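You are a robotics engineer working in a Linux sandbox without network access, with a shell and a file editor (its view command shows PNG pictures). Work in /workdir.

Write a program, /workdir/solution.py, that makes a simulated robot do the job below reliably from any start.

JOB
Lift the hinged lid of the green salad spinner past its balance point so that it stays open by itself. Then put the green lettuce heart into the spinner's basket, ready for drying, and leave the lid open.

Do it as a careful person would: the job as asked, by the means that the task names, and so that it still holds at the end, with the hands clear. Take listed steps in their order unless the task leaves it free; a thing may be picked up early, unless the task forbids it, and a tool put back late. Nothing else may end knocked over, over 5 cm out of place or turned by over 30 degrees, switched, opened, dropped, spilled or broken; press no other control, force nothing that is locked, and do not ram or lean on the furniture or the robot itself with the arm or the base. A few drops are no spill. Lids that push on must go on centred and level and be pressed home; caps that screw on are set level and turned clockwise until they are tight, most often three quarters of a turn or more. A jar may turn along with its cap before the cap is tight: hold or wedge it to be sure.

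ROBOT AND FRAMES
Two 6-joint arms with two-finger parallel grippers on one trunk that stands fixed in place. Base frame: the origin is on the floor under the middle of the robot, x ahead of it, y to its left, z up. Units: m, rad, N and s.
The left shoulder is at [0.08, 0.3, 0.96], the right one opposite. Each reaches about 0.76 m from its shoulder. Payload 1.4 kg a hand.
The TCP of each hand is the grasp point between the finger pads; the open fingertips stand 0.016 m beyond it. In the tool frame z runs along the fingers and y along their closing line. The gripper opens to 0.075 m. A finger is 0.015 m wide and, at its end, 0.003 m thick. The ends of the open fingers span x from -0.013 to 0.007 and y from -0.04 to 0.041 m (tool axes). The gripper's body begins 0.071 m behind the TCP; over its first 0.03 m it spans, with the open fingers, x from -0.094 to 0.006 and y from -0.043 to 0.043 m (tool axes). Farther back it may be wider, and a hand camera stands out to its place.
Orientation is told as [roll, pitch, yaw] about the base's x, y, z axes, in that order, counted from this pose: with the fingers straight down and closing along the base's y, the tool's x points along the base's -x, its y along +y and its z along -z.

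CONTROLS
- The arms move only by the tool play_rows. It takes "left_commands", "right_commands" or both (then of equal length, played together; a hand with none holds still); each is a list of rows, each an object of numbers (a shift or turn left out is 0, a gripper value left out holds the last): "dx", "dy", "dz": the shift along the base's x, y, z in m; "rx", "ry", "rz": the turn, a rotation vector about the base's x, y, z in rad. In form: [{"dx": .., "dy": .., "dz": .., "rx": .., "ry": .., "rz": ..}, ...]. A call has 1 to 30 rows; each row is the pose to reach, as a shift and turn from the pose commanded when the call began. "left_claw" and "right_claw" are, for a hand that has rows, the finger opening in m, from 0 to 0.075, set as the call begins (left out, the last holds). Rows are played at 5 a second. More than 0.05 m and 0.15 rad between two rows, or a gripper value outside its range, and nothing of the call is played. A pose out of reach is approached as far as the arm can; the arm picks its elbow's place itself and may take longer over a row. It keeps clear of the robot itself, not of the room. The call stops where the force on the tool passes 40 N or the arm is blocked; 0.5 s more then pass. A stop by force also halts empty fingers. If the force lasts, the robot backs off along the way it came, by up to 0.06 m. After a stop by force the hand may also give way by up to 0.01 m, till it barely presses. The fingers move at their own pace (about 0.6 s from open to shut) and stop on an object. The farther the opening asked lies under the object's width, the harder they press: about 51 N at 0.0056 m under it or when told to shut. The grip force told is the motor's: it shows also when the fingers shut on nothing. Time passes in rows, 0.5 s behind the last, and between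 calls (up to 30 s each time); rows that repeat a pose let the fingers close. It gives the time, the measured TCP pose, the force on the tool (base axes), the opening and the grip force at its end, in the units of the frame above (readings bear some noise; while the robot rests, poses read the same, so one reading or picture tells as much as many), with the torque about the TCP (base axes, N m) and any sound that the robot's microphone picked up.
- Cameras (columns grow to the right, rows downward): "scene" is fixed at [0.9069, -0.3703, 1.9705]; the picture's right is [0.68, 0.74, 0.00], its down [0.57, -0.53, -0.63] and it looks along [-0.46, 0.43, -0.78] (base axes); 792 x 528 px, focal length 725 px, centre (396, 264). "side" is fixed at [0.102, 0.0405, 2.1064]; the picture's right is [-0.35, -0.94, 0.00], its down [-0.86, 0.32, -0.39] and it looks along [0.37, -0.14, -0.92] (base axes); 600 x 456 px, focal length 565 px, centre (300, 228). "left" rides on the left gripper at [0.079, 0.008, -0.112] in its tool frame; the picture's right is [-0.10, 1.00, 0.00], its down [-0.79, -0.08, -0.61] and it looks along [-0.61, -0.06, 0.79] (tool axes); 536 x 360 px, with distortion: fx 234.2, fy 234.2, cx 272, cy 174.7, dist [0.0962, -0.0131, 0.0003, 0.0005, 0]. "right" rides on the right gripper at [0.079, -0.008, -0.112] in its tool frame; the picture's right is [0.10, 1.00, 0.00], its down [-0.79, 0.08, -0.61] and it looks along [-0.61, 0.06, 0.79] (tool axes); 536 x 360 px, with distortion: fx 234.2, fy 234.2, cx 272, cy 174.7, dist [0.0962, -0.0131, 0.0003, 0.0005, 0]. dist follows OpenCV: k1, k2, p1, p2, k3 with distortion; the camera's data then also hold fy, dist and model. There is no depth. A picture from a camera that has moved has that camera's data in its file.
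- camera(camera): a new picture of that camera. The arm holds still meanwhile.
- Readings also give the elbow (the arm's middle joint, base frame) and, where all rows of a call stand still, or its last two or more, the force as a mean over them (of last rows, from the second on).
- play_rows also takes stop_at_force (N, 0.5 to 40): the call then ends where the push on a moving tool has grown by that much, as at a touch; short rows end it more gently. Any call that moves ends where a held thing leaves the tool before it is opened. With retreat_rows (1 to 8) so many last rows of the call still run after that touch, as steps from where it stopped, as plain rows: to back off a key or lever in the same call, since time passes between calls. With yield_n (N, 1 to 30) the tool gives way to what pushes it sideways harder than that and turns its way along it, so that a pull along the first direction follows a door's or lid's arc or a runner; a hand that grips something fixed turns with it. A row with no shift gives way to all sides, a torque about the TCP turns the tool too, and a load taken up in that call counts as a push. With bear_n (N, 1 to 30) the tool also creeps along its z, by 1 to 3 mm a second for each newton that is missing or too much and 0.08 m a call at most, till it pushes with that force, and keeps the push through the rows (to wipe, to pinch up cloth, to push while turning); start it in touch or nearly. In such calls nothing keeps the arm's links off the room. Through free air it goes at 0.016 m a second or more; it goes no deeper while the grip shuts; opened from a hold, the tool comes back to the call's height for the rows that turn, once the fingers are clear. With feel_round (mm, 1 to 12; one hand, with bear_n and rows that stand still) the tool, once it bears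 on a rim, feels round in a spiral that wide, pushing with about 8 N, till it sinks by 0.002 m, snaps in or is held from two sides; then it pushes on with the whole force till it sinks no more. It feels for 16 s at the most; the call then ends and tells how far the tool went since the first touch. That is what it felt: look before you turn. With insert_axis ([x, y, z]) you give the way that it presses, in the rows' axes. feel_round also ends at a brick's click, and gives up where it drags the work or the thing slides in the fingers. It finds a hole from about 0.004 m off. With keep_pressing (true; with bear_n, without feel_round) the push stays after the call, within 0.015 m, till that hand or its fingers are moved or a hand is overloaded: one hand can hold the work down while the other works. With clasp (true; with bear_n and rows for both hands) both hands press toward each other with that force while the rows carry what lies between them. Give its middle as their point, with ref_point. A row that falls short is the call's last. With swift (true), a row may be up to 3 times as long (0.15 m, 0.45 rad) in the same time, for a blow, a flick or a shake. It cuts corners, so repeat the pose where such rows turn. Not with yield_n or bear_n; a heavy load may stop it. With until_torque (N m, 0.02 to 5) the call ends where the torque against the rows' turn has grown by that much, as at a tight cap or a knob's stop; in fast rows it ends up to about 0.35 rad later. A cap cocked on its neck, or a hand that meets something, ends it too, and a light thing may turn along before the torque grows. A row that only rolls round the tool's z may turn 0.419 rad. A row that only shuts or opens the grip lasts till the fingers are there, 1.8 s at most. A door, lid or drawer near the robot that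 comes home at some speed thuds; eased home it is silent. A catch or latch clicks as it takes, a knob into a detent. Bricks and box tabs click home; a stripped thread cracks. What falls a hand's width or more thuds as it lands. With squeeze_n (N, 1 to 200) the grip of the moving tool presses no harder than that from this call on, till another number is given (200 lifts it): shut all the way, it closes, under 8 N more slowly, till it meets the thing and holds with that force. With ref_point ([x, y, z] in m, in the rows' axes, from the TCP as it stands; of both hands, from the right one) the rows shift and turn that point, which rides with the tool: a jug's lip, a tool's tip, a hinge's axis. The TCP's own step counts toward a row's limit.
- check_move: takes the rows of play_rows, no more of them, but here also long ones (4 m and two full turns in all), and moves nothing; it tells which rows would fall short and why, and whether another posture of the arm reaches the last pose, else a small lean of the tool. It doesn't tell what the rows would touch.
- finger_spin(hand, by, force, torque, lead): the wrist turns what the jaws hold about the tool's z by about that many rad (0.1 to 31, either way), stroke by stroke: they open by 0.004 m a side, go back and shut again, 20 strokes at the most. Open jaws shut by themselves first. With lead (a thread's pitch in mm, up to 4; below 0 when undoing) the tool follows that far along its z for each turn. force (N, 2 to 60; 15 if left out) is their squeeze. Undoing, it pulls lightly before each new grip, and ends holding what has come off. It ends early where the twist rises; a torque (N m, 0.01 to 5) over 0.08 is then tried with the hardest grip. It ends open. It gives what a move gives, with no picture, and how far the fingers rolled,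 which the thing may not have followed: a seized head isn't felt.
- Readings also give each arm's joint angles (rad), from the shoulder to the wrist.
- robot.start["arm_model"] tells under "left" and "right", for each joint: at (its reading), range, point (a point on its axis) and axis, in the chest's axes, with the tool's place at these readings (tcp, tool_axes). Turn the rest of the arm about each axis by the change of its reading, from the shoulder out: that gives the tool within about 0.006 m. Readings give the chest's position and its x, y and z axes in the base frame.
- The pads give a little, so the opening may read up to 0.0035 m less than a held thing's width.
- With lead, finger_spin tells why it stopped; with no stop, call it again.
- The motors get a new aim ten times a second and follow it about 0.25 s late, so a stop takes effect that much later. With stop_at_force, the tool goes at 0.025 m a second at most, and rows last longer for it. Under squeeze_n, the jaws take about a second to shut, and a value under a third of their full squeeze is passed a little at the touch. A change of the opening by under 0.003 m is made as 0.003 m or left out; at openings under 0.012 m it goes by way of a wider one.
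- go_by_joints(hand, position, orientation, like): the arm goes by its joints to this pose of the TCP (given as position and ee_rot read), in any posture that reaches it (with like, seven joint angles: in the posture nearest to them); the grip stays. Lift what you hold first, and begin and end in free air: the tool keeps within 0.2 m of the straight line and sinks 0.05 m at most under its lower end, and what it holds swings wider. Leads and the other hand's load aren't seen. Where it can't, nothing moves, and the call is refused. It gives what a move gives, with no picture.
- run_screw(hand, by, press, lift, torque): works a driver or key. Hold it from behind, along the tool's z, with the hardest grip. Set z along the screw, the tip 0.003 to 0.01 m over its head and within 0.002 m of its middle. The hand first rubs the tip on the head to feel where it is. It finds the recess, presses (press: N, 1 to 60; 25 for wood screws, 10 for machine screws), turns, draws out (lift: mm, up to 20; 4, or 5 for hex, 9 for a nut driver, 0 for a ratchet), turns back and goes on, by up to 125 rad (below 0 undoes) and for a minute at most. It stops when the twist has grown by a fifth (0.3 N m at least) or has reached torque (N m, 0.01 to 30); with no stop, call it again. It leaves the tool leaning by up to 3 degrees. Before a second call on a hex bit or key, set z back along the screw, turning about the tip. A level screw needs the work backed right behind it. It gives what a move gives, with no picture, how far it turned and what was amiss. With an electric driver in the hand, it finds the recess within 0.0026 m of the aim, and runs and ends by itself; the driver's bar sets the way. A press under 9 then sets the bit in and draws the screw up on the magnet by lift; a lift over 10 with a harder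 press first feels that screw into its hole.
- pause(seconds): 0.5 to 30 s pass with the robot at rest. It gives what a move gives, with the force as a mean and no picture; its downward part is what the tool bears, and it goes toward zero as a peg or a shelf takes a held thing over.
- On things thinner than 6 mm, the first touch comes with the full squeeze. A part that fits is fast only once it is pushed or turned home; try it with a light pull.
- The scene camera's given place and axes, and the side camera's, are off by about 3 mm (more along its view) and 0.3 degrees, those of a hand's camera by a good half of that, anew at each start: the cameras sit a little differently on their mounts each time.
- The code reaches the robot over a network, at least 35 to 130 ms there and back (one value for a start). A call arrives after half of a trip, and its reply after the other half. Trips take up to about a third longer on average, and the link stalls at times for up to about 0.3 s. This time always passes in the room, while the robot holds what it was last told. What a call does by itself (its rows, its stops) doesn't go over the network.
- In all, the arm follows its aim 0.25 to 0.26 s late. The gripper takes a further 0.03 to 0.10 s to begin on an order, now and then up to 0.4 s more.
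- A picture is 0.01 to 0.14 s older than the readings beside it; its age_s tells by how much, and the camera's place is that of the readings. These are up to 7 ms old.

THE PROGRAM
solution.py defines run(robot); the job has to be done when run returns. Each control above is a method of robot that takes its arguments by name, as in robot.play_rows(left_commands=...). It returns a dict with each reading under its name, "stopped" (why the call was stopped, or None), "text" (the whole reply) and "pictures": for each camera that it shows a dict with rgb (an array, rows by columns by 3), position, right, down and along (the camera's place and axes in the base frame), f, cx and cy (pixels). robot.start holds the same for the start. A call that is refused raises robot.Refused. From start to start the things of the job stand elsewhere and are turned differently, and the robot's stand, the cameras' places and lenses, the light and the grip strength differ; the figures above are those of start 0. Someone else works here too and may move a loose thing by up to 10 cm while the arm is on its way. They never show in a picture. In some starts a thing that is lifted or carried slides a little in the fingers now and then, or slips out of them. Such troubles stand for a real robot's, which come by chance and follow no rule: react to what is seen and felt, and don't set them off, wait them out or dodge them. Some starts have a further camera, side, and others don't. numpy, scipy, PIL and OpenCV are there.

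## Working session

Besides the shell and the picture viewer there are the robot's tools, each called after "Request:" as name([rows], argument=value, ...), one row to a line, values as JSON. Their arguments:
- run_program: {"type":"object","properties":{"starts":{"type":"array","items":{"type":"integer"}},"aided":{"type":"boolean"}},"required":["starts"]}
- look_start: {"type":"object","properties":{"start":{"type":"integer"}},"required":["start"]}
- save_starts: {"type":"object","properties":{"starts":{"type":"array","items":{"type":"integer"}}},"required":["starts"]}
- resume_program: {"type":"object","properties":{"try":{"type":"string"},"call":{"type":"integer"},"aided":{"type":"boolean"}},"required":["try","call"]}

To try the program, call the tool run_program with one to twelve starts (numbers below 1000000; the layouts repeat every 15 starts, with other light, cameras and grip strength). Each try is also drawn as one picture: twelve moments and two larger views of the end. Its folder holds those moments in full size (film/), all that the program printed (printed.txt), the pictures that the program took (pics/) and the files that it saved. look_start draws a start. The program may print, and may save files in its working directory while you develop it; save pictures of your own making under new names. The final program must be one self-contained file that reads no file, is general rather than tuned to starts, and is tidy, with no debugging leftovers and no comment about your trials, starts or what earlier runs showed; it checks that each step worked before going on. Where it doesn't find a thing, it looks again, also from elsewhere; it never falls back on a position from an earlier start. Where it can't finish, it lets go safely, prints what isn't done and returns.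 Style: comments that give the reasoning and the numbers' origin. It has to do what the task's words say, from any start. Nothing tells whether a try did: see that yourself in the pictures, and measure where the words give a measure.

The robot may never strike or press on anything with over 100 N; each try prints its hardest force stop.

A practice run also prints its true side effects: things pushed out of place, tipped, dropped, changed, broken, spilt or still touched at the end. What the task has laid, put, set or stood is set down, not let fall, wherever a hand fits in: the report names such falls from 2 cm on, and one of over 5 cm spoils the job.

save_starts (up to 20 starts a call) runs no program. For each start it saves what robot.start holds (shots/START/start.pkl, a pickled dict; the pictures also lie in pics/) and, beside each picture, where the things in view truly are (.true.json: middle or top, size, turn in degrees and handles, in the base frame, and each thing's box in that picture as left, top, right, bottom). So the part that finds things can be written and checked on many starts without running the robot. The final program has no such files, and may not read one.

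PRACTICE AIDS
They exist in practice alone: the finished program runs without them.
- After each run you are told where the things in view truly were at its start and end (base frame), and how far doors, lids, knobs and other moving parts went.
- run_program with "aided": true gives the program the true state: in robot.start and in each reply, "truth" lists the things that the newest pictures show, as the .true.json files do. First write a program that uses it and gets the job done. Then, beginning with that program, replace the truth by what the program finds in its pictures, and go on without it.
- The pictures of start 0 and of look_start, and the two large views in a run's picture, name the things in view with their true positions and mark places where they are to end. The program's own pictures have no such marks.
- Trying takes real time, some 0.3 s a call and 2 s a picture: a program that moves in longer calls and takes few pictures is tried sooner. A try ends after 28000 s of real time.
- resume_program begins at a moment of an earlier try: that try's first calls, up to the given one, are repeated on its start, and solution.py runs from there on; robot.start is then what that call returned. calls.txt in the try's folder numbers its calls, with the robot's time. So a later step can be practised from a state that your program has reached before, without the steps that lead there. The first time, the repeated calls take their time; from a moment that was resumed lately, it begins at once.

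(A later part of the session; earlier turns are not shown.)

```bash
cd /workdir && cat dev/build.sh && ls runs | tail -20 && grep -n "on_end" runs/027_start177/log.txt | head; wc -l src/*.py
```

```text
#!/bin/bash
# dev/build.sh [dbg] [extra python lines]
cd /workdir; cat src/[1-5]_*.py > solution.py
if [ "$1" = dbg ]; then cat dev/dbg.py >> solution.py; echo "NOSIDE=False" >> solution.py; echo "$2" >> solution.py; fi
python3 -m py_compile solution.py && wc -l solution.py
020_start155
020_start156
020_start157
021_start158
021_start159
021_start160
021_start161
021_start162
021_start163
021_start164
022_start156
022_start162
022_start171
022_start177
023_start156
023_start177
024_start177
025_start177
026_start177
027_start177
16:  on_end [ 0.6   -0.092  1.023  0.666 -1.526] lying/standing [0.62, 0.07]
81:  on_end None lying/standing [0.12, 0.34]
  209 src/1_geometry.py
  455 src/2_vision.py
  140 src/3_arm.py
  378 src/4_plan.py
  445 src/5_job.py
 1627 total
```

```bash
cd /workdir && cat src/1_geometry.py src/2_*.py
```

```text
"""Open the salad spinner's lid and lay the lettuce heart in its basket.

The lid has no overhang to hook, and its handle swings out of reach, so both arms open it: one
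raises it a little by the handle, the other goes under it and pushes it over. The lettuce is then
taken lightly near its middle, turned on the table first if need be, and set down in the basket.

The hands lie up to 25 mm and 6 degrees from where they are read. One Kalman filter therefore holds
the places of the things together with the errors of arms and cameras; every picture corrects it
by fitting the things' outlines. Poses are chosen anew each time for reach and clearance.
Lengths are in m, angles in rad.
"""
from collections import namedtuple
from functools import reduce
from itertools import product

import cv2
import numpy as np
from scipy import optimize
from scipy.spatial.transform import Rotation as Rot

DEG = np.pi / 180


def rot(axis, angle):
    """Rotation matrices about x, y or z for an array of angles."""
    angle = np.asarray(angle, float)
    i, j = {"x": (1, 2), "y": (2, 0), "z": (0, 1)}[axis]
    m = np.zeros(angle.shape + (3, 3))
    m[..., 3 - i - j, 3 - i - j] = 1
    m[..., i, i] = m[..., j, j] = np.cos(angle)
    m[..., j, i] = np.sin(angle)
    m[..., i, j] = -np.sin(angle)
    return m


def apply(m, v):
    return (m @ np.asarray(v, float)[..., None])[..., 0]


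def placed(origin, axes, points):
    """Points (n, 3) of a frame, or of a stack of frames, in the outer frame."""
    return origin[..., None, :] + points @ np.swapaxes(axes, -1, -2)


def vector(*parts):
    return np.stack(np.broadcast_arrays(*parts), -1).astype(float)


def length(v):
    return np.sqrt(np.einsum("...i,...i->...", v, v))


def ring(radius, z, count=32):
    angle = np.linspace(0, 2 * np.pi, count, endpoint=False)
    return vector(radius * np.cos(angle), radius * np.sin(angle), z)


def grid(*values):
    """Every combination of the values, one to a row; of three pairs, a box's corners."""
    return np.stack(np.meshgrid(*values, indexing="ij"), -1).reshape(-1, len(values)).astype(float)


def signed_distance(*beyond):
    """Distance to a box or cylinder, from how far a point lies beyond each of its bounds."""
    return np.sqrt(sum(np.maximum(b, 0) ** 2 for b in beyond)) + np.minimum(reduce(np.maximum, beyond), 0)


# ---------------------------------------------------------------- the arms
# Links and joint ranges are those of robot.start["arm_model"]. The joints as used here: turn,
# shoulder, elbow, wrist pitch, wrist yaw (0 = straight) and roll.
BASE = {"left": np.array([0.06, 0.3, 0.96]), "right": np.array([0.06, -0.3, 0.96])}
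SHOULDER_OUT, UPPER, WRIST_LINK = 0.02, 0.264, 0.074
FOREARM = np.array([0.245, 0.0, 0.06])
TCP_FROM_WRIST = np.array([0.044, 0.0, 0.1663])
Q_LOW = np.array([-2.5, -1.536, 0.035, -1.536, -1.536, -2.059])
Q_HIGH = np.array([2.5, 2.059, 3.054, 1.536, 1.536, 2.059])
DOWN = np.diag([-1.0, 1.0, -1.0])  # tool axes at roll = pitch = yaw = 0
OPEN, FINGERTIP = 0.075, 0.016


def tool_axes(heading, tilt, roll=0.0, side=0.0):
    """The tool, tilted up from straight down towards a heading, then swung aside and rolled."""
    return rot("z", heading) @ rot("y", -np.asarray(tilt)) @ rot("x", side) @ rot("z", roll) @ DOWN


def bearing(hand, point):
    return np.arctan2(point[..., 1] - BASE[hand][1], point[..., 0] - BASE[hand][0])


def forward(hand, q):
    """TCP, tool axes, and the places of elbow and wrist-pitch joint; q may be a stack."""
    turn = rot("z", q[..., 0])
    upper = turn @ rot("y", q[..., 1])
    fore = upper @ rot("y", q[..., 2] - np.pi / 2)
    link = fore @ rot("y", q[..., 3] - np.pi / 2)
    tool = link @ rot("x", q[..., 4]) @ rot("z", q[..., 5]) @ DOWN
    elbow = BASE[hand] + turn[..., 0] * SHOULDER_OUT + upper[..., 2] * UPPER
    pitch_joint = elbow + apply(fore, FOREARM)
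    tcp = pitch_joint - link[..., 2] * WRIST_LINK + apply(tool, TCP_FROM_WRIST)
    return tcp, tool, elbow, pitch_joint


def inverse(hand, tcp, tool):
    """Joints for a stack of poses, and the elbow's bend; a bend below 0 means out of reach."""
    wrist = tcp - apply(tool, TCP_FROM_WRIST) - BASE[hand]
    turn = np.arctan2(wrist[..., 1], wrist[..., 0])
    local = rot("z", -turn) @ tool @ DOWN  # = Ry(pitch) Rx(yaw) Rz(roll)
    pitch = np.arctan2(local[..., 0, 2], local[..., 2, 2])
    yaw = -np.arcsin(np.clip(local[..., 1, 2], -1, 1))
    roll = np.arctan2(local[..., 1, 0], local[..., 1, 1])
    out = length(wrist[..., :2]) - SHOULDER_OUT + WRIST_LINK * np.sin(pitch)
    up = wrist[..., 2] + WRIST_LINK * np.cos(pitch)
    fore = length(FOREARM)
    cos_bend = (out ** 2 + up ** 2 - UPPER ** 2 - fore ** 2) / (2 * UPPER * fore)
    bend = np.arccos(np.clip(cos_bend, -1, 1))
    shoulder = np.arctan2(out, up) - np.arctan2(fore * np.sin(bend), UPPER + fore * np.cos(bend))
    elbow = bend + np.arctan2(FOREARM[2], FOREARM[0])
    wrist_pitch = (pitch - shoulder - elbow) % (2 * np.pi) - np.pi
    return vector(turn, shoulder, elbow, wrist_pitch, yaw, roll), np.where(cos_bend < 1, bend, 1 - cos_bend)


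def gripper_spheres(hand, gap):
    """The gripper as spheres (x, y, z, radius) in tool axes, measured in pictures of it."""
    finger = [(0.005, 0.0015, 0.014, 0.002), (-0.009, 0.0015, 0.014, 0.002),
              (0.002, 0.004, -0.01, 0.005), (-0.018, 0.004, -0.01, 0.005),
              (-0.002, 0.008, -0.033, 0.008), (-0.033, 0.008, -0.033, 0.008),
              (-0.004, 0.012, -0.056, 0.011), (-0.045, 0.012, -0.056, 0.011), (-0.084, 0.012, -0.056, 0.011)]
    spheres = [(x, side * (gap / 2 + y), z, r) for x, y, z, r in finger for side in (-1, 1)]
    spheres += [(x, y, -0.072, 0.014) for x in (-0.008, -0.045, -0.08) for y in (-0.036, 0, 0.036)]
    spheres += [(-0.078, 0, -0.095, 0.02)] + [(-0.044, 0, z, 0.03) for z in (-0.10, -0.135, -0.17)]
    lens = 0.008 if hand == "left" else -0.008  # the camera stands out on a stalk
    spheres += [(x, lens, -0.116, 0.007) for x in np.arange(0, 0.07, 0.015)] + [(0.083, lens, -0.117, 0.017)]
    return np.array(spheres)


# Parts of the list that body() gives, which runs from the fingertips to the shoulder.
BEHIND_TIPS, BEHIND_FINGERS = slice(8, None), slice(12, None)


def body(hand, q, gap):
    """Centres (..., n, 3) and radii (n) of spheres that cover gripper, wrist and arm."""
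    tcp, tool, elbow, pitch_joint = forward(hand, q)
    gripper = gripper_spheres(hand, gap)
    link = rot("z", q[..., 0]) @ rot("y", q[..., 1:4].sum(-1) - np.pi)
    yaw_motor = tcp - apply(tool, TCP_FROM_WRIST) + 0.06 * link[..., 0]
    centres = [placed(tcp, tool, gripper[:, :3]), yaw_motor[..., None, :]]
    for a, b in ((pitch_joint, elbow), (elbow, BASE[hand])):
        centres.append(a[..., None, :] + (b - a)[..., None, :] * np.arange(0, 1, 0.25)[:, None])
    return np.concatenate(centres, -2), np.r_[gripper[:, 3], 0.042, np.full(8, 0.048)]


# ---------------------------------------------------------------- the things
# Sizes are measured in pictures. A spinner is (x, y of its axis, yaw, lid angle); at yaw 0 the
# hinge is on its far side and the crank on its right.
TABLE, CLUTTER = 0.9, 0.96  # the table's top, and the top of the low things that lie about on it
BOWL_RADIUS, BOWL_TOP = 0.12, 1.066
RIM_RADIUS, RIM_TOP = 0.099, 1.051  # the basket within the bowl
FLOOR_RADIUS, FLOOR = 0.085, 0.954
HINGE = np.array([0.125, 0.0, 1.071])
LID_STOP = 100 * DEG
# In the lid's frame, which has its origin on the hinge:
LID_MIDDLE, LID_RADIUS, LID_HALF = np.array([-0.125, 0.0, 0.0]), 0.1207, 0.0035
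HANDLE, HANDLE_HALF = np.array([-0.228, 0.0, 0.016]), np.array([0.006, 0.025, 0.013])
# Gearbox with crank, in the spinner's frame:
GEARBOX, GEARBOX_HALF = np.array([0.0, -0.18, 0.975]), np.array([0.03, 0.09, 0.075])

# The lettuce's x runs from its stem to its leafy end. The profile (x, radius) is that of its green
# part; the pale stem end, 0.012 long, can't be told from wood.
PROFILE = [(-0.059, 0.018), (-0.04, 0.025), (-0.02, 0.0305), (0.0, 0.033), (0.02, 0.035),
           (0.04, 0.032), (0.055, 0.025), (0.066, 0.013)]
LEAVES = np.concatenate([ring(r, x, 16)[:, [2, 0, 1]] * (1, 1, 0.92) for x, r in PROFILE])
CORE = vector([-0.052, -0.03, -0.005, 0.02, 0.045], 0, 0)  # spheres that cover all of it
CORE_RADII = np.array([0.02, 0.028, 0.032, 0.034, 0.028])
LYING = 0.031  # the height of its middle over what it lies on


def resting_height(rise):
    """The same when its axis rises by so much (..., 1) of its length."""
    return (CORE_RADII - CORE[:, 0] * rise).max(-1) - CORE_RADII.max() + LYING


def lid_frame(spinner, angle=None):
    """Origin and axes of the lid; the spinner or the angle may be a stack."""
    turn = rot("z", spinner[..., 2])
    hinge = vector(spinner[..., 0], spinner[..., 1], 0) + apply(turn, HINGE)
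    return hinge, turn @ rot("y", spinner[..., 3] if angle is None else angle)


def to_lid(points, spinner, angle=None):
    """Distance of points (..., n, 3) from the lid."""
    hinge, axes = lid_frame(spinner, angle)
    p = (points - hinge) @ axes - LID_MIDDLE
    return signed_distance(length(p[..., :2]) - LID_RADIUS, np.abs(p[..., 2]) - LID_HALF)


def to_wall(points, spinner):
    """Distance from the sides of basket and bowl, and from the gearbox."""
    p = (points - (spinner[0], spinner[1], 0)) @ rot("z", spinner[2])
    r, z = length(p[..., :2]), p[..., 2]
    inner = np.interp(z, (FLOOR, RIM_TOP), (FLOOR_RADIUS, RIM_RADIUS - 0.002))
    basket = signed_distance(np.maximum(inner - r, r - BOWL_RADIUS), z - RIM_TOP)
    bowl = signed_distance(np.abs(r - BOWL_RADIUS + 0.003) - 0.003, z - BOWL_TOP)
    gearbox = signed_distance(*(np.abs(p[..., i] - GEARBOX[i]) - GEARBOX_HALF[i] for i in range(3)))
    return np.minimum(np.minimum(basket, bowl), gearbox)


def to_spheres(points, centres, radii):
    squared = (points ** 2).sum(-1, keepdims=True) - 2 * points @ centres.T + (centres ** 2).sum(-1)
    return (np.sqrt(np.maximum(squared, 0)) - radii).min(-1)


# ---------------------------------------------------------------- pictures
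# The filter's state: spinner; lettuce (x, y, z, yaw, pitch); for each arm six joint offsets and a
# shift; for each fixed camera a shift and a turn.
SPINNER, LID_ANGLE, LETTUCE = slice(0, 4), 3, slice(4, 9)
ERRORS = {"left": slice(9, 18), "right": slice(18, 27), "scene": slice(27, 33), "side": slice(33, 39)}
GREEN = 0.03  # greenness of lid and leaves is 0.1 to 0.4, that of wood, white and grey below 0


def true_pose(hand, q, x):
    """Where the tool is by the state x when the joints read q."""
    error = x[ERRORS[hand]]
    tcp, tool = forward(hand, q + error[:6])[:2]
    return tcp + error[6:], tool


def camera_pose(picture):
    axes = np.array([picture["right"], picture["down"], picture["along"]], float).T
    return np.array(picture["position"], float), Rot.from_matrix(axes).as_matrix()


def sample(image, pixels):
    """The image at pixels (rows, n, 2), also between them; NaN outside of it."""
    pixels = pixels.astype(np.float32)
    return cv2.remap(image, pixels[..., 0], pixels[..., 1], cv2.INTER_LINEAR, borderValue=np.nan)


class View:
    """One picture and its camera. What the arms hide in it is marked as blind."""

    def __init__(self, name, picture, arms, x):
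        self.name = name
        self.joints = {hand: arm.q for hand, arm in arms.items()}
        self.told = arms[name].mount if name in arms else camera_pose(picture)
        self.f = np.array([picture["f"], picture.get("fy") or picture["f"]], float)
        # The centre is given from the picture's corner; arrays count from the first pixel's middle.
        self.centre = np.array([picture["cx"], picture["cy"]], float) - 0.5
        self.dist = np.zeros(5) if picture.get("dist") is None else np.array(picture["dist"], float)
        red, green, blue = cv2.split(cv2.GaussianBlur(np.asarray(picture["rgb"], np.float32), (0, 0), 0.8))
        # Ratios bear changes of light; the 20 keeps grain in the dark from counting as colour.
        self.green = (green - np.maximum(red, blue)) / (green + 20)
        self.lack_of_blue = (green - blue) / (green + 20)
        glare = green > 240  # pale wood may be overexposed, and then has no colour to tell it by
        self.wood = glare | (red > green - 5) & (green > 0.55 * red) & (blue < 0.88 * red) & (red > 60)
        self.brightness = np.log(green + 20)
        # What falls outward across each kind of edge. Leaves, lit or black with shade, lie near -65.
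        self.levels = {"paint": green - red, "leaf": green - red - 20 * self.brightness,
                       "white": np.log(blue + 20), "shade": self.brightness}
        self.aim(x)
        self.blind = np.zeros(green.shape, np.uint8)
        for arm in arms.values():
            if arm.hand == name:
                self.cover_own_gripper(*true_pose(name, arm.q, x), arm.gap)
            else:
                self.cover_spheres(*arm.spheres(arm.q, arm.gap))

    def aim(self, x):
        """Puts the camera where the state x has it."""
        if self.name in BASE:
            tcp, tool = true_pose(self.name, self.joints[self.name], x)
            self.place, self.axes = tcp + tool @ self.told[0], tool @ self.told[1]
        else:
            error = x[ERRORS[self.name]]
            self.place, self.axes = self.told[0] + error[:3], Rot.from_rotvec(error[3:]).as_matrix() @ self.told[1]

    def depth(self, points):
        return (points - self.place) @ self.axes[:, 2]

    def project(self, points):
        p = (points - self.place) @ self.axes
        xy = p[..., :2] / np.maximum(p[..., 2:], 1e-3)
        r2 = np.minimum((xy ** 2).sum(-1, keepdims=True), 3.0)  # the polynomial holds only in the picture
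        k1, k2, _, _, k3 = self.dist
        return np.clip(xy * (1 + r2 * (k1 + r2 * (k2 + r2 * k3))) * self.f + self.centre, -4e3, 4e3)

    def silhouette(self, parts, spare=0):
        """The pixels that these convex parts cover, with some to spare round them."""
        mask = np.zeros(self.green.shape, np.uint8)
        for part in parts:
            ahead = part[self.depth(part) > 0.01]
            if len(ahead) > 2:
                cv2.fillConvexPoly(mask, cv2.convexHull(self.project(ahead).round().astype(np.int32)), 1)
        return cv2.dilate(mask, np.ones((2 * spare + 1,) * 2, np.uint8))

    def cover_own_gripper(self, tcp, tool, gap):
        """Two wedge-shaped fingers on a rail and a housing."""
        parts = [grid((-0.094, 0.006), (-gap / 2 - 0.024, gap / 2 + 0.024), (-0.075, -0.056)),
                 grid((-0.094, 0.006), (-0.048, 0.048), (-0.11, -0.07))]
        for side in (-1, 1):
            parts.append(np.r_[grid((-0.013, 0.007), side * (gap / 2 + np.array([0, 0.003])), FINGERTIP),
                               grid((-0.06, 0.006), side * (gap / 2 + np.array([0, 0.024])), -0.06)])
        self.blind |= self.silhouette([placed(tcp, tool, part) for part in parts], spare=3)

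    def cover_spheres(self, centres, radii):
        """The 0.012 more closes the gaps between the spheres and allows for the arm's error."""
< truncated lines 306-399 >
...still counts
        as a hit, the number of hits that would be full support, and how far edges were sought."""
        view.aim(x)
        corners = thing.corners(x, view)
        blind = thing.blind(view).astype(np.float32)
        contours = [c for c in thing.contours(view, corners, x) if len(c[1])]
        if not contours:
            return np.zeros(0), np.zeros((0, len(x))), 1.0, 1.0, 0.0
        mix, normals = (np.concatenate([c[k] for c in contours]) for k in (1, 2))
        kinds = np.concatenate([[c[0]] * len(c[1]) for c in contours])
        pixels = view.project(mix @ corners)
        slope = np.zeros((len(mix), len(x)))
        for i in np.r_[thing.block, ERRORS[view.name]]:
            nudged = x + 1e-4 * np.eye(len(x))[i]
            view.aim(nudged)
            slope[:, i] = ((view.project(mix @ thing.corners(nudged, view)) - pixels) * normals).sum(1) / 1e-4
        view.aim(x)
        tolerance = 1 + thing.roughness * view.f[0] / np.median(length(mix @ corners - view.place))
        in_sight = sample(blind, pixels[None])[0] == 0
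        # Seek as far as the state is in doubt at first, and only within the tolerance at last.
        doubt = np.sqrt(np.einsum("ni,ij,nj->n", slope, self.cov, slope)[in_sight].max(initial=0))
        radius = np.ceil(2 * tolerance + reach * min(2 * doubt, 45))
        distance = np.full(len(mix), np.nan)
        for kind in set(kinds[in_sight]):
            chosen = in_sight & (kinds == kind)
            distance[chosen] = view.edges(kind, pixels[chosen], normals[chosen], radius, tolerance, blind)
        # A short piece of the outline proves little.
        full = max(in_sight.sum(), np.clip(len(mix) / 3, 15, 50))
        return distance[in_sight], slope[in_sight], tolerance, full, radius

    def fit(self, thing, views):
        """An iterated, robust update by the thing's outline; the belief itself stays as it is."""
        x, unit = self.x.copy(), np.eye(len(self.x))
        for reach in (1, 0.7, 0.45, 0.25, 0.12, 0.05, 0, 0):
            seen = [self.measure(thing, view, x, reach) for view in views]
            step = np.zeros(len(x))
            for _ in range(4):
                information, pull = np.zeros_like(unit), np.zeros(len(x))
                for distance, slope, tolerance, _, radius in seen:
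                    found = ~np.isnan(distance)
                    off, slope = distance[found], slope[found]
                    scale = max(tolerance, 0.35 * radius)
                    # Neighbouring samples err alike, so a view counts as 25 of them at the most.
                    weight = min(1, 25 / max(len(off), 1)) / (scale + (off - slope @ step) ** 2 / scale) ** 2
                    information += slope.T * weight @ slope
                    pull += slope.T @ (weight * (off + slope @ (x - self.x)))
                cov = np.linalg.solve(unit + self.cov @ information, self.cov)
                change = cov @ pull
                step = self.x + change - x
            x = x + step
        support = [np.sum(np.abs(distance - slope @ step) < tolerance) / full
                   for distance, slope, tolerance, full, _ in seen]
        return Fit(x, (cov + cov.T) / 2, np.array(support), change @ (pull - information @ change))

    def fit_anew(self, thing, views, mean, spread):
        """The same, forgetting where the thing was."""
        fresh = Belief()
        fresh.x, fresh.cov = self.x.copy(), self.cov.copy()
        fresh.reset(thing.block, mean, spread)
        return fresh.fit(thing, views)

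    def accept(self, fit):
        self.x, self.cov = fit.x, fit.cov


# support: for each view the share of the outline in sight that has its edge.
# surprise: the squared length of the correction, in standard deviations.
Fit = namedtuple("Fit", "x cov support surprise")
SEARCH_X, SEARCH_Y = (0.3, 0.86), (-0.6, 0.62)  # the part of the table within the arms' reach


class Spinner:
    """How the spinner shows in pictures: by lid and handle, and when open by the basket's rim."""
    name, block, roughness = "salad spinner", SPINNER, 0.0008
    LID = np.r_[ring(LID_RADIUS, -LID_HALF), ring(LID_RADIUS, LID_HALF)] + LID_MIDDLE
    GRIP = HANDLE + HANDLE_HALF * grid((-1, 1), (-1, 1), (-1, 1))
    PARTS = np.split(np.arange(104), (64, 72))  # lid, handle and rim among the corners

    def __init__(self, belief):
        self.belief, self.lettuce, self.known = belief, None, False

    @property
    def state(self):
        return self.belief.x[SPINNER]

    def corners(self, x, view=None):
        rim = ring(RIM_RADIUS, RIM_TOP) + (x[0], x[1], 0)
        return np.r_[placed(*lid_frame(x[SPINNER]), np.r_[self.LID, self.GRIP]), rim]

    def solids(self):
        """Lid, bowl and gearbox as convex parts."""
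        frame = vector(*self.state[:2], 0), rot("z", self.state[2])
        return [self.corners(self.belief.x)[:72],
                placed(*frame, np.r_[ring(BOWL_RADIUS, TABLE), ring(BOWL_RADIUS, BOWL_TOP)]),
                placed(*frame, GEARBOX + GEARBOX_HALF * grid((-1, 1), (-1, 1), (-1, 1)))]

    def blind(self, view):
        if self.lettuce.holder is None:
            return view.blind
        return view.blind | view.silhouette([self.lettuce.corners(self.belief.x, view)], spare=8)

    def contours(self, view, corners, x):
        lid, handle, rim = self.PARTS
        contours = []
        for mix, normals in view.outline(corners, lid, handle):
            if view.place[2] < BOWL_TOP:  # from below, the bowl hides what is seen across its top
                points = mix @ corners
                share = (points[:, 2:] - BOWL_TOP) / (points[:, 2:] - view.place[2])
                clear = length((points + (view.place - points) * share)[:, :2] - x[:2]) > BOWL_RADIUS - 0.004
                mix, normals = mix[clear], normals[clear]
            contours.append(("paint", mix, normals))
        if x[LID_ANGLE] < 10 * DEG and view.place[2] > BOWL_TOP + 0.05:
            contours.append(("shade", *view.outline(corners, handle)[0]))
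        if x[LID_ANGLE] > 80 * DEG and view.place[2] > BOWL_TOP + 0.03:
            contours.append(("white", *view.outline(corners, rim, lid)[0]))
        return contours

    def search(self, views):
        """Tries the lid's disc at every place and angle. One view hardly tells a shut lid from a raised one
        farther off, or how a raised one is turned, so each of these gives a state to fit from."""
        xs, ys, seeds = np.arange(*SEARCH_X, 0.015), np.arange(*SEARCH_Y, 0.015), []
        for turn, angles in [(0, 0), *product((0, -15, 15), (np.arange(10, 71, 10), np.arange(80, 101, 10)))]:
            guesses = grid(xs, ys, self.state[2] + turn * DEG, angles * DEG)
            inside = placed(*lid_frame(guesses), np.r_[ring(0.105, 0, 16), ring(0.055, 0, 6)] + LID_MIDDLE)
            outside = placed(*lid_frame(guesses), ring(0.14, 0, 16) + LID_MIDDLE)
            score = sum(view.match(view.green > GREEN, self.blind(view), inside, outside) for view in views)
            best = guesses[score.argmax()]
            if score.max() > 0.4:
                seeds.append((best, (0.012, 0.012, 6 * DEG, 6 * DEG if best[3] else 0.3 * DEG)))
        return seeds

    def search_handle(self, views):
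        """States to fit a shut spinner from: with the yaw it has, and with that of the most edges on the
        lid, which are the handle's."""
        guesses = grid(*self.state[:2], np.arange(-90, 91, 2) * DEG, 0)
        points = placed(*lid_frame(guesses), HANDLE + HANDLE_HALF * grid((-1, 0, 1), np.linspace(-1, 1, 7), (-1, 0)))
        score = np.zeros(len(guesses))
        for view in views:
            view.aim(self.belief.x)
            on_lid = view.silhouette([self.corners(self.belief.x)[:64]]) & (view.green > GREEN) & (1 - view.blind)
            contrast = np.hypot(*np.gradient(view.brightness)) * cv2.erode(on_lid, np.ones((5, 5), np.uint8))
            score += np.nan_to_num(sample(cv2.GaussianBlur(contrast, (0, 0), 1.5), view.project(points))).mean(1)
        spread = 0.006, 0.006, 4 * DEG, 0.3 * DEG
        return [(self.state * (1, 1, 1, 0), spread), (guesses[score.argmax()], spread)]


class Lettuce:
    """How the lettuce shows in pictures. While it is held, its state is its pose in a frame that
    rides with the hand and was the base frame at the moment of the grip."""
    name, block, roughness = "lettuce heart", LETTUCE, 0.002

    def __init__(self, belief, spinner):
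        self.belief, self.spinner, spinner.lettuce = belief, spinner, self
        self.holder = self.gripped_at = None

    @property
    def state(self):
        return self.belief.x[LETTUCE]

    @staticmethod
    def frame(state):
        return state[..., :3], rot("z", state[..., 3]) @ rot("y", state[..., 4])

    def in_tool(self, x):
        """Middle and axes of the held lettuce in tool axes."""
        (middle, axes), (tcp, tool) = self.frame(x[LETTUCE]), self.gripped_at
        return (middle - tcp) @ tool, tool.T @ axes

    def swung(self, angle):
        """The state of the held lettuce after a swing between the jaws."""
        (middle, axes), tcp = self.frame(self.state), self.gripped_at[0]
        return np.r_[tcp + axes @ rot("y", angle) @ axes.T @ (middle - tcp), self.state[3], self.state[4] + angle]

    def corners(self, x, view):
        if self.holder is None:
            return placed(*self.frame(x[LETTUCE]), LEAVES)
        return placed(*true_pose(self.holder, view.joints[self.holder], x), placed(*self.in_tool(x), LEAVES))

    def blind(self, view):
        solids = self.spinner.solids()
        return view.blind | view.silhouette(solids if self.holder is None else solids[:1], spare=4)

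    def contours(self, view, corners, x):
        mix, normals = view.outline(corners, np.arange(len(corners)))[0]
        sides = mix[:, :16].sum(1) < 0.99
        # At the stem the green ends along that half of the first ring which faces the camera.
        end, pixels = corners[:16], view.project(corners[:16])
        sight = view.place - end
        facing = ((end - end.mean(0)) * sight).sum(1) > 0.008 * length(sight)
        across = (np.roll(pixels, -1, 0) - np.roll(pixels, 1, 0))[:, ::-1] * (1, -1)
        outward = view.project(end + 0.1 * (end.mean(0) - corners.mean(0))) - pixels
        across *= (np.sign((across * outward).sum(1)) / (length(across) + 1e-9))[:, None]
        return [("leaf", mix[sides], normals[sides]), ("leaf", np.eye(len(corners))[:16][facing], across[facing])]

    @staticmethod
    def leafy(view):
        """Leaves have far less blue in them (a lack of 0.45 to 0.7) than green paint (under 0.3)."""
        return (view.green > GREEN) & (view.lack_of_blue > 0.33)

    def search(self, views):
        """Tries its outline at every place and yaw on the table; gives both ways round to fit from."""
        xs, ys = np.arange(*SEARCH_X, 0.01), np.arange(*SEARCH_Y, 0.01)
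        guesses = grid(xs, ys, TABLE + LYING, np.arange(0, 180, 15) * DEG, 0)
        guesses = guesses[length(guesses[:, :2] - self.spinner.state[:2]) > BOWL_RADIUS + 0.02]
        inside = placed(*self.frame(guesses), np.r_[ring(1, 0, 10) * (0.05, 0.02, 0), grid((-0.025, 0, 0.025), 0, 0)])
        outside = placed(*self.frame(guesses), ring(1, 0, 12) * (0.09, 0.058, 0))
        score = sum(view.match(self.leafy(view), self.blind(view), inside, outside) for view in views)
        if score.max() < 0.3:
            return []
        best = guesses[score.argmax()]
        return [(best + (0, 0, 0, turn, 0), (0.012, 0.012, 0.002, 12 * DEG, 2 * DEG)) for turn in (0, np.pi)]

    def clutter(self, views):
        """A function that tells for points how cluttered the table is within 0.05 m, from 0 to 1.
        Bare table has the colour of wood and no sharp edges."""
        cell = 0.005
        xs, ys = np.arange(*SEARCH_X, cell), np.arange(*SEARCH_Y, cell)
        points = grid(xs, ys, TABLE + 0.01).reshape(len(xs), len(ys), 3)
        votes = []
        for view in views:
            view.aim(self.belief.x)
            taken = ~view.wood | (np.hypot(*np.gradient(view.brightness)) > 0.1)
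            hidden = self.blind(view) | view.silhouette([self.corners(self.belief.x, view)], spare=12)
            votes.append(sample(np.where(hidden, np.nan, taken).astype(np.float32), view.project(points)))
        taken = np.nan_to_num(np.fmax.reduce(votes), nan=0.02)  # what no camera sees is slightly in doubt
        near = np.minimum(10 * cv2.blur(taken, (21, 21)), 1)
        return lambda at: sample(near, ((at[..., 1::-1] - (ys[0], xs[0])) / cell).clip(0, (len(ys) - 2, len(xs) - 2)))

    def over_basket(self, view, top):
        """The pixels that see into the basket's opening, or into the space over it up to this height."""
        view.aim(self.belief.x)
        x, y, yaw, _ = self.spinner.state
        space = np.r_[ring(RIM_RADIUS - 0.008, RIM_TOP), ring(RIM_RADIUS - 0.008, top)] + (x, y, 0)
        # The green gearbox reaches a little way into the basket.
        gearbox = placed(vector(x, y, 0), rot("z", yaw), grid((-0.035, 0.035), (-0.12, -0.075), (0.99, RIM_TOP)))
        hidden = view.blind | view.silhouette([gearbox, self.spinner.solids()[0]], spare=2)
        return view.silhouette([space]) & (1 - hidden)

    def share_in_basket(self, view):
        """The leaves seen through the basket's opening, as a share of what a whole lettuce shows there."""
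        leaves = self.over_basket(view, RIM_TOP) & self.leafy(view)
        return leaves.sum() / max(view.silhouette([LEAVES + (*self.spinner.state[:2], FLOOR + LYING)]).sum(), 1)

    def on_end_in_basket(self, views):
        """Its state if it stands on end on the basket's floor, else None. Outlines of it lying and
        standing are matched to the leaves seen; the right one misses a tenth or two of the area."""
        regions = [self.over_basket(view, FLOOR + 0.145) for view in views]  # as high as it is long
        leaves = [region & self.leafy(view) for region, view in zip(regions, views)]

        def state(p):
            height = resting_height(-np.sin(p[..., 3:]))
            return vector(*(self.spinner.state[:2] + p[..., :2]).T, FLOOR + height, p[..., 2], p[..., 3])

        def misfit(corners):
            pairs = [(region & view.silhouette([corners]), seen) for view, region, seen in zip(views, regions, leaves)]
            return np.mean([cv2.countNonZero(a ^ b) / max(cv2.countNonZero(a | b), 1) for a, b in pairs])

        def cost(p):
            frames = self.frame(state(p))
            room = to_wall(placed(*frames, CORE), self.spinner.state) - CORE_RADII
            return [misfit(corners) for corners in placed(*frames, LEAVES)] + lack(room, -0.005, 0.03)

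        anywhere = [(-0.07, 0.07), (-0.07, 0.07), (-np.pi, np.pi)]
        lying = minimise(cost, anywhere + [(-10 * DEG, 10 * DEG)], 100, 12)[1]
        best, standing = minimise(cost, anywhere + [(-90 * DEG, -50 * DEG)], 100, 12)
        return state(best) if standing < lying - 0.05 else None
```

```bash
cd /workdir && cat src/5_job.py
```

```text
# ---------------------------------------------------------------- the job
HANDLE_SQUEEZE, LETTUCE_SQUEEZE = 30, 11  # N; the lettuce keeps a dent from about 14 N on
LID_OPEN, LID_WIDE = 93 * DEG, 96 * DEG   # clearly past the balance point; as good as at its stop
LID_AJAR = HANDOVER - 5 * DEG             # a hand fits under it
ATTEMPTS = 8


def holds_lettuce(arm):
    """It is 0.04 m wide near its stem and 0.07 m at the most."""
    return 0.035 < arm.gap < 0.0735


class Job:
    def __init__(self, robot):
        self.robot, self.belief = robot, Belief()
        self.arms = {hand: Arm(robot, hand, self.belief) for hand in BASE}
        self.spinner = Spinner(self.belief)
        self.lettuce = Lettuce(self.belief, self.spinner)
        self.planner = Planner(self.arms, self.spinner, self.lettuce)
        self.fixed = [name for name in ("scene", "side") if name in robot.start["pictures"]]
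        self.picked = None  # the plan of the last grip on the lettuce, and where it lay
        self.lettuce_in, self.on_end = False, None  # is it in the basket; its state if it stands on end there

    @property
    def lid_open(self):
        return self.spinner.known and self.spinner.state[3] > LID_OPEN

    @property
    def lettuce_laid(self):
        return self.lettuce_in and self.on_end is None

    # Moving about
    def go(self, arm, goal):
        arm.follow(self.planner.route(arm, goal), CARRYING if self.lettuce.holder == arm.hand else BRISK)

    def go_to(self, arm, tcp, tool):
        goal, margin = arm.joints(tcp, tool)
        if margin < -0.02:
            raise Setback(f"the {arm.hand} arm can't reach a pose it needs")
        self.go(arm, np.clip(goal, Q_LOW, Q_HIGH))

    def free_arms(self):
        return [arm for arm in self.arms.values() if arm.hand != self.lettuce.holder]

    def rest(self, arm):
        """Drawn back, raised and turned outward, an arm is clear of the table and hides little.
        One that holds the lettuce stays over the table."""
        goal = np.array([0.45 * np.sign(BASE[arm.hand][1]), -0.45, 1.45, 1.3, 0, 0])
        if length(arm.q - goal) > 0.15 and arm in self.free_arms():
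            self.go(arm, goal)

    def clear_hands(self):
        for arm in self.free_arms():
            low = CLUTTER + 0.06 - arm.pose()[0][2]
            if low > 0:  # a hand that hangs by the table's edge first goes straight up
                arm.shift(vector(0, 0, low), BRISK)
            self.rest(arm)

    # Looking
    def look(self, *cameras):
        views = []
        for name in cameras:
            picture = self.robot.camera(camera=name)["pictures"][name]
            if name in self.arms:
                self.arms[name].read_camera(picture)
            views.append(View(name, picture, self.arms, self.belief.x))
        return views

    def look_at(self, arm, target, **how):
        self.rest(self.planner.other(arm))
        self.go(arm, self.planner.viewpoint(arm, target, **how))
        return self.look(arm.hand)

    def nearest_arm(self, point):
        return min(self.free_arms(), key=lambda arm: length(BASE[arm.hand][:2] - point[:2]))

    def update(self, *fits, witnesses=1):
        """Takes over the best of these fits that so many views bear out, and tells whether there is one.
        Outlines that are in place find 0.6 to 0.95 of their edges, misplaced ones mostly under 0.3."""
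        good = [fit for fit in fits if np.sum(fit.support > 0.45) >= witnesses and fit.surprise < 30]
        if good:
            self.belief.accept(max(good, key=lambda fit: fit.support.sum()))
        return bool(good)

    def check(self, thing, views):
        """A hand's view tells where the thing is from that hand, and that it hasn't been moved.
        Where it shows too little, the fixed cameras can still vouch for the latter."""
        if not (self.update(self.belief.fit(thing, views))
                or self.update(self.belief.fit(thing, views + self.look(*self.fixed)))):
            raise Setback(f"the {thing.name} isn't where it was")

    def refit(self, thing, views, seeds, witnesses=1):
        """Fits the thing from each seed, a state and its spread, forgetting where it was."""
        return self.update(*(self.belief.fit_anew(thing, views, *seed) for seed in seeds), witnesses=witnesses)

    def seek(self, thing, views, witnesses=1):
        """Searches these views for the thing, wherever it may be now."""
        return self.refit(thing, views, thing.search(views), witnesses)

    def look_for(self, thing, height):
        """Views of the fixed cameras and then, while more are asked for, of one part of the table after another."""
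        yield self.look(*self.fixed)
        for spot in vector([0.55, 0.65, 0.47, 0.55, 0.55, 0.55], [0, 0.22, 0.22, -0.25, 0.45, -0.48], height):
            yield self.look_at(self.nearest_arm(spot), spot)
        raise Setback(f"the {thing.name} is nowhere to be seen")

    def find_spinner(self):
        """It takes two views: in one, a disc looks the same at two different tilts."""
        self.spinner.known, views = False, []
        for more in self.look_for(self.spinner, BOWL_TOP):
            views += more
            if self.seek(self.spinner, views, witnesses=2):
                break
        if self.spinner.state[3] < 3 * DEG:
            self.refit(self.spinner, views, self.spinner.search_handle(views))
        self.spinner.known = True

    def lid_moved(self, angle, doubt):
        """The spinner stands loose, so working its lid may also shift and turn it a little."""
        self.belief.reset(slice(LID_ANGLE, LID_ANGLE + 1), angle, [doubt])
        self.belief.loosen(SPINNER, [0.003, 0.003, 1.5 * DEG, 0])

    # The lid
    def open_lid(self):
        if self.spinner.state[3] < LID_AJAR:
            lift, push = self.planner.plan_opening()
            self.survey_lid(push.arm)
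            self.survey_lid(lift.arm)
            self.take_handle(lift)
            try:
                self.raise_lid(lift)
                self.reach_under_lid(push)
            except Setback:
                self.lower_lid(lift)
                raise
            self.let_go_of_handle(lift.arm)
            self.push_lid_over(push)
        # A lid that its hinge holds part way open is pushed on by whichever arm reaches it better.
        if LID_AJAR <= self.spinner.state[3] < LID_WIDE:
            push = min((self.planner.plan_pushing(arm, first=self.spinner.state[3]) for arm in self.arms.values()),
                       key=lambda plan: plan.cost)
            self.survey_lid(push.arm)
            self.reach_under_lid(push)
            self.push_lid_over(push)
        if not self.lid_open:
            raise Setback("the lid doesn't stay open by itself")

    def survey_lid(self, arm):
        """This look shows the arm's error before the hand comes near."""
        hinge, axes = lid_frame(self.spinner.state)
        self.check(self.spinner, self.look_at(arm, hinge + axes @ LID_MIDDLE, steep=25 * DEG))

    def handle_pose(self, lift, back=0.0):
        tcps, tools = self.planner.lifting_poses(lift.values, self.spinner.state[3:].clip(0))
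        return tcps[0] - back * tools[0][:, 2], tools[0]

    def take_handle(self, lift):
        arm = lift.arm
        arm.open()
        self.go_to(arm, *self.handle_pose(lift, 0.06))
        self.check(self.spinner, self.look(arm.hand))
        try:
            arm.trace(*self.handle_pose(lift, 0.03), within=0.003)
            self.check(self.spinner, self.look(arm.hand))
            arm.trace(*self.handle_pose(lift), within=0.002)
            arm.grip(HANDLE_SQUEEZE)
            self.feel_handle(arm)
        except Setback:
            self.let_go_of_handle(arm)
            raise

    def feel_handle(self, arm):
        if abs(arm.gap - 2 * HANDLE_HALF[1]) > 0.005:
            raise Setback("the handle isn't between the fingers")

    def raise_lid(self, lift):
        angles = np.linspace(self.spinner.state[3], HANDOVER, 6)[1:]
        lift.arm.trace(*self.planner.lifting_poses(lift.values, angles), within=0.018)
        self.lid_moved(HANDOVER - 2 * DEG, 3 * DEG)  # the arm sags under the lid
        self.feel_handle(lift.arm)

    def lower_lid(self, lift):
        """Rather than let it fall shut."""
        try:
            if lift.arm.gap > HANDLE_HALF[1]:
                lift.arm.trace(*self.planner.lifting_poses(lift.values, np.linspace(self.spinner.state[3], 0, 6)))
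        finally:
            self.lid_moved(0, 3 * DEG)
            self.let_go_of_handle(lift.arm)

    def let_go_of_handle(self, arm):
        arm.open()
        arm.back_off(0.07, CARRYING)
        self.rest(arm)

    def pushing_pose(self, push, below, back=0.0):
        """The pose with the fingertips this angle below the lid as it stands."""
        tcps, tools = self.planner.pushing_poses(push.values, self.spinner.state[3:] - below)
        return tcps[0] - back * tools[0][:, 2], tools[0]

    def reach_under_lid(self, push):
        """The fingertips stop just short of the lid: pushing a lid that is held would shove the spinner."""
        arm = push.arm
        arm.set_gap(0.0)
        self.go_to(arm, *self.pushing_pose(push, HEADROOM, 0.08))
        try:
            self.check(self.spinner, self.look(arm.hand))
            arm.trace(*self.pushing_pose(push, HEADROOM, 0.04), CARRYING)
            arm.trace(*self.pushing_pose(push, HEADROOM), CARRYING)
            self.check(self.spinner, self.look(arm.hand))
            arm.trace(*self.pushing_pose(push, 2.5 * DEG), within=0.004)
        except Setback:
            self.leave_lid(arm)
            raise

    def leave_lid(self, arm):
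        arm.back_off(0.06, CARRYING)
        arm.open()

    def push_lid_over(self, push):
        """The soft arm gives way to the hinge's friction; what the lid lacks is pushed for again, as
        far as the arm reaches."""
        arm, aim = push.arm, LID_AIM
        angles, lead = np.arange(self.spinner.state[3], aim, 6 * DEG)[1:], arm.lead
        try:
            for _ in range(3):
                arm.trace(*self.planner.pushing_poses(push.values, np.r_[angles, aim]))
                self.lid_moved(min(aim - 2 * DEG, LID_STOP), 4 * DEG)
                self.check(self.spinner, self.look(arm.hand, *self.fixed))
                angles, aim = [], aim + min(LID_AIM - self.spinner.state[3], 5 * DEG)
                margin = arm.joints(*self.planner.pushing_poses(push.values, np.array([aim])))[1][0]
                if self.spinner.state[3] > LID_WIDE or margin < -0.02:
                    break
        finally:
            arm.relax(lead)
            self.leave_lid(arm)
        self.rest(arm)
        self.lid_moved(self.spinner.state[3], 2 * DEG)
        self.check(self.spinner, self.look(*self.fixed))

    # The lettuce
    def locate_lettuce(self):
        views = next(views for views in self.look_for(self.lettuce, TABLE + LYING) if self.seek(self.lettuce, views))
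        views += self.look_at(self.nearest_arm(self.lettuce.state), self.lettuce.state[:3])
        if not self.seek(self.lettuce, views):  # all views together tell best which end is the stem
            raise Setback("the views of the lettuce don't agree")
        return views

    def take_lettuce(self):
        """If it lies so that no grip would suit the basket, it is first laid down another way round."""
        for turns_left in (2, 1, 0):
            views = self.locate_lettuce()
            grips = self.planner.possible_grips()
            plan = self.planner.plan_picking(grips)
            # A cost of 6 stands for about 0.009 m of room and a drop of 0.02 m.
            if plan.cost < 6 or not turns_left:
                break
            turn = self.planner.plan_turning(grips, self.lettuce.clutter(views))
            if turn.cost > plan.cost - 1:
                break
            self.pick(turn)
            self.lay_on_table(turn, vector(*turn.values[5:7], TABLE + LYING, turn.values[7], 0))
        self.pick(plan)

    def picking_pose(self, plan, step):
        tcps, tools = self.planner.picking_poses(plan.arm, plan.values[None])
        return tcps[0, step], tools[0, step]

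    def pick(self, plan):
        """The jaws open only 0.015 m wider than the lettuce, so the hand comes in with a look at each step."""
        arm = plan.arm
        self.rest(self.planner.other(arm))
        arm.open()
        self.go_to(arm, *self.picking_pose(plan, 3))
        try:
            for step in (2, 1, 0):
                self.belief.loosen(LETTUCE, [0.001, 0.001, 0, 2 * DEG, 0])
                self.check(self.lettuce, self.look(arm.hand))
                arm.trace(*self.picking_pose(plan, step), within=0.0025)
            arm.grip(LETTUCE_SQUEEZE)
            self.picked = plan, self.lettuce.state * (1, 1, 1, 1, 0)
            self.lettuce.holder, self.lettuce.gripped_at = arm.hand, arm.pose()
            self.feel_lettuce(arm)
        except Setback:
            arm.open()
            arm.back_off(0.06, CARRYING)
            raise
        arm.shift(vector(0, 0, 0.07))
        self.feel_lettuce(arm)

    def feel_lettuce(self, arm):
        if not holds_lettuce(arm):
            self.lettuce.holder = None
            raise Setback("the lettuce isn't between the fingers")

    def feel_again(self):
        """After a move that was stopped: jaws that have lost the lettuce take a moment to shut."""
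        arm = self.arms.get(self.lettuce.holder)
        if arm:
            arm.hold_still()
            if not holds_lettuce(arm):
                self.lettuce.holder = None

    def see_in_hand(self, arm, views):
        """It may slide or swing between the fingers. Gives its middle and axis in tool axes."""
        self.feel_lettuce(arm)
        spread = np.array([0.003, 0.003, 0.003, 4 * DEG, 6 * DEG])
        if not self.refit(self.lettuce, views, [(self.lettuce.state, spread)]):
            swings = np.arange(-70, 71, 35) * DEG
            self.refit(self.lettuce, views, [(self.lettuce.swung(angle), 2 * spread) for angle in swings])
        middle, axes = self.lettuce.in_tool(self.belief.x)
        return middle, axes[:, 0]

    def let_go_of_lettuce(self, arm):
        arm.set_gap(min(arm.gap + 0.006, OPEN))  # it slides down between the jaws rather than falls
        self.lettuce.holder = None
        arm.open()

    def lay_on_table(self, plan, there):
        arm = plan.arm
        self.rest(self.planner.other(arm))
        tcps, tools = (poses[0] for poses in self.planner.picking_poses(arm, plan.values[None], there))
        self.go(arm, arm.leaning(tcps[0] + (0, 0, 0.06), tools[0]))
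        self.see_in_hand(arm, self.look(arm.hand))
        core = placed(tcps[0], tools[0], placed(*self.lettuce.in_tool(self.belief.x), CORE))
        tcps = tcps + (0, 0, max(TABLE + LYING - CORE_RADII.max() - (core[:, 2] - CORE_RADII).min(), -0.005))
        arm.trace(tcps[0], tools[0], within=0.003)
        self.let_go_of_lettuce(arm)
        arm.trace(tcps[1:], tools[1:], CARRYING)
        self.rest(arm)

    def put_back(self):
        if self.lettuce.holder:
            self.lay_on_table(*self.picked)

    def set_down_here(self):
        """The last resort of a hand that can't take the lettuce back."""
        arm = self.arms.get(self.lettuce.holder)
        if arm:
            try:
                arm.shift(vector(0, 0, TABLE + LYING - arm.pose()[0][2]))
            finally:
                self.let_go_of_lettuce(arm)
                arm.back_off(0.06, CARRYING)

    def lay_in_basket(self):
        def poses():
            return (part[0] for part in self.planner.placing_poses(arm, plan.values[None], *held))

        arm = self.arms[self.lettuce.holder]
        self.rest(self.planner.other(arm))
        held = self.see_in_hand(arm, self.look(arm.hand))
        plan = self.planner.plan_placing(arm, *held)
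        tcps, tools = poses()
        self.go_to(arm, tcps[-1], tools[-1])
        reached = len(tcps) - 1
        try:
            for step in (3, 0):  # a look from above the basket, and one with the lettuce half way in
                views = self.look(arm.hand)
                held = self.see_in_hand(arm, views)
                self.check(self.spinner, views)
                plan = self.planner.plan_placing(arm, *held, near=plan)
                tcps, tools = poses()
                way, reached = np.arange(reached - 1, step - 1, -1), step
                arm.trace(tcps[way], tools[way], within=0.003)
                self.feel_lettuce(arm)
            self.let_go_of_lettuce(arm)
        finally:
            if reached < len(tcps) - 1:
                arm.trace(tcps[reached + 1:], tools[reached + 1:])

    def look_into_basket(self):
        """From above: is the lettuce in it, and is the lid still open? Whether it lies flat shows only
        together with the other hand's view."""
        middle = vector(*self.spinner.state[:2], FLOOR + 2 * LYING)
        arm = self.nearest_arm(middle)
        views = self.look_at(arm, middle, steep=60 * DEG)
        self.lid_moved(self.spinner.state[3], 2 * DEG)
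        self.check(self.spinner, views)
        self.lettuce_in = self.lettuce.share_in_basket(views[0]) > 0.25
        if self.lettuce_in:
            views += self.look_at(self.planner.other(arm), middle)
            self.check(self.spinner, views[1:])
        self.on_end = self.lettuce.on_end_in_basket(views) if self.lettuce_in else None

    def tip_over(self):
        """On end, the lettuce stands out over the bowl and isn't ready for drying."""
        arm = self.nearest_arm(self.spinner.state)
        self.rest(self.planner.other(arm))
        tcps, tools = self.planner.plan_tipping(arm, self.on_end)
        self.go_to(arm, tcps[0], tools[0])
        self.check(self.spinner, self.look(arm.hand))
        try:
            arm.trace(tcps[1], tools[1], within=0.003)
            arm.grip(LETTUCE_SQUEEZE)
            arm.trace(tcps[2:4], tools[2:4], within=0.005)
        finally:
            arm.open()
            arm.back_off(0.08)

    def do(self):
        """Does what is still to be done. A thing that was moved may have been taken for an error of the
        arm that looked at it, so what is known of those errors counts as in doubt again."""
        for arm in self.arms.values():
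            self.belief.doubt_arm(arm.hand, arm.first_posture)
        self.feel_again()
        self.clear_hands()
        self.find_spinner()
        if not self.lid_open:
            self.put_back()
            self.open_lid()
        if self.picked and not self.lettuce.holder:  # it may have got into the basket already
            self.look_into_basket()
        if not self.lettuce_in:
            if not self.lettuce.holder:
                self.take_lettuce()
            self.lay_in_basket()
            self.look_into_basket()
        if self.on_end is not None:
            self.tip_over()
            self.look_into_basket()

    def leave(self):
        for step in (self.feel_again, self.put_back, self.set_down_here, self.clear_hands):
            try:
                step()
            except Setback as why:
                print(f"While leaving: {why}.")


def run(robot):
    job = Job(robot)
    for _ in range(ATTEMPTS):
        try:
            job.do()
        except Setback as why:
            print(f"Setback: {why}.")
        if job.lid_open and job.lettuce_laid:
            break
    job.leave()
    print("The lid stands open." if job.lid_open else "Not done: the lid isn't seen to stand open.")
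    print("The lettuce lies in the basket." if job.lettuce_laid
          else "Not done: the lettuce isn't seen to lie in the basket.")
```

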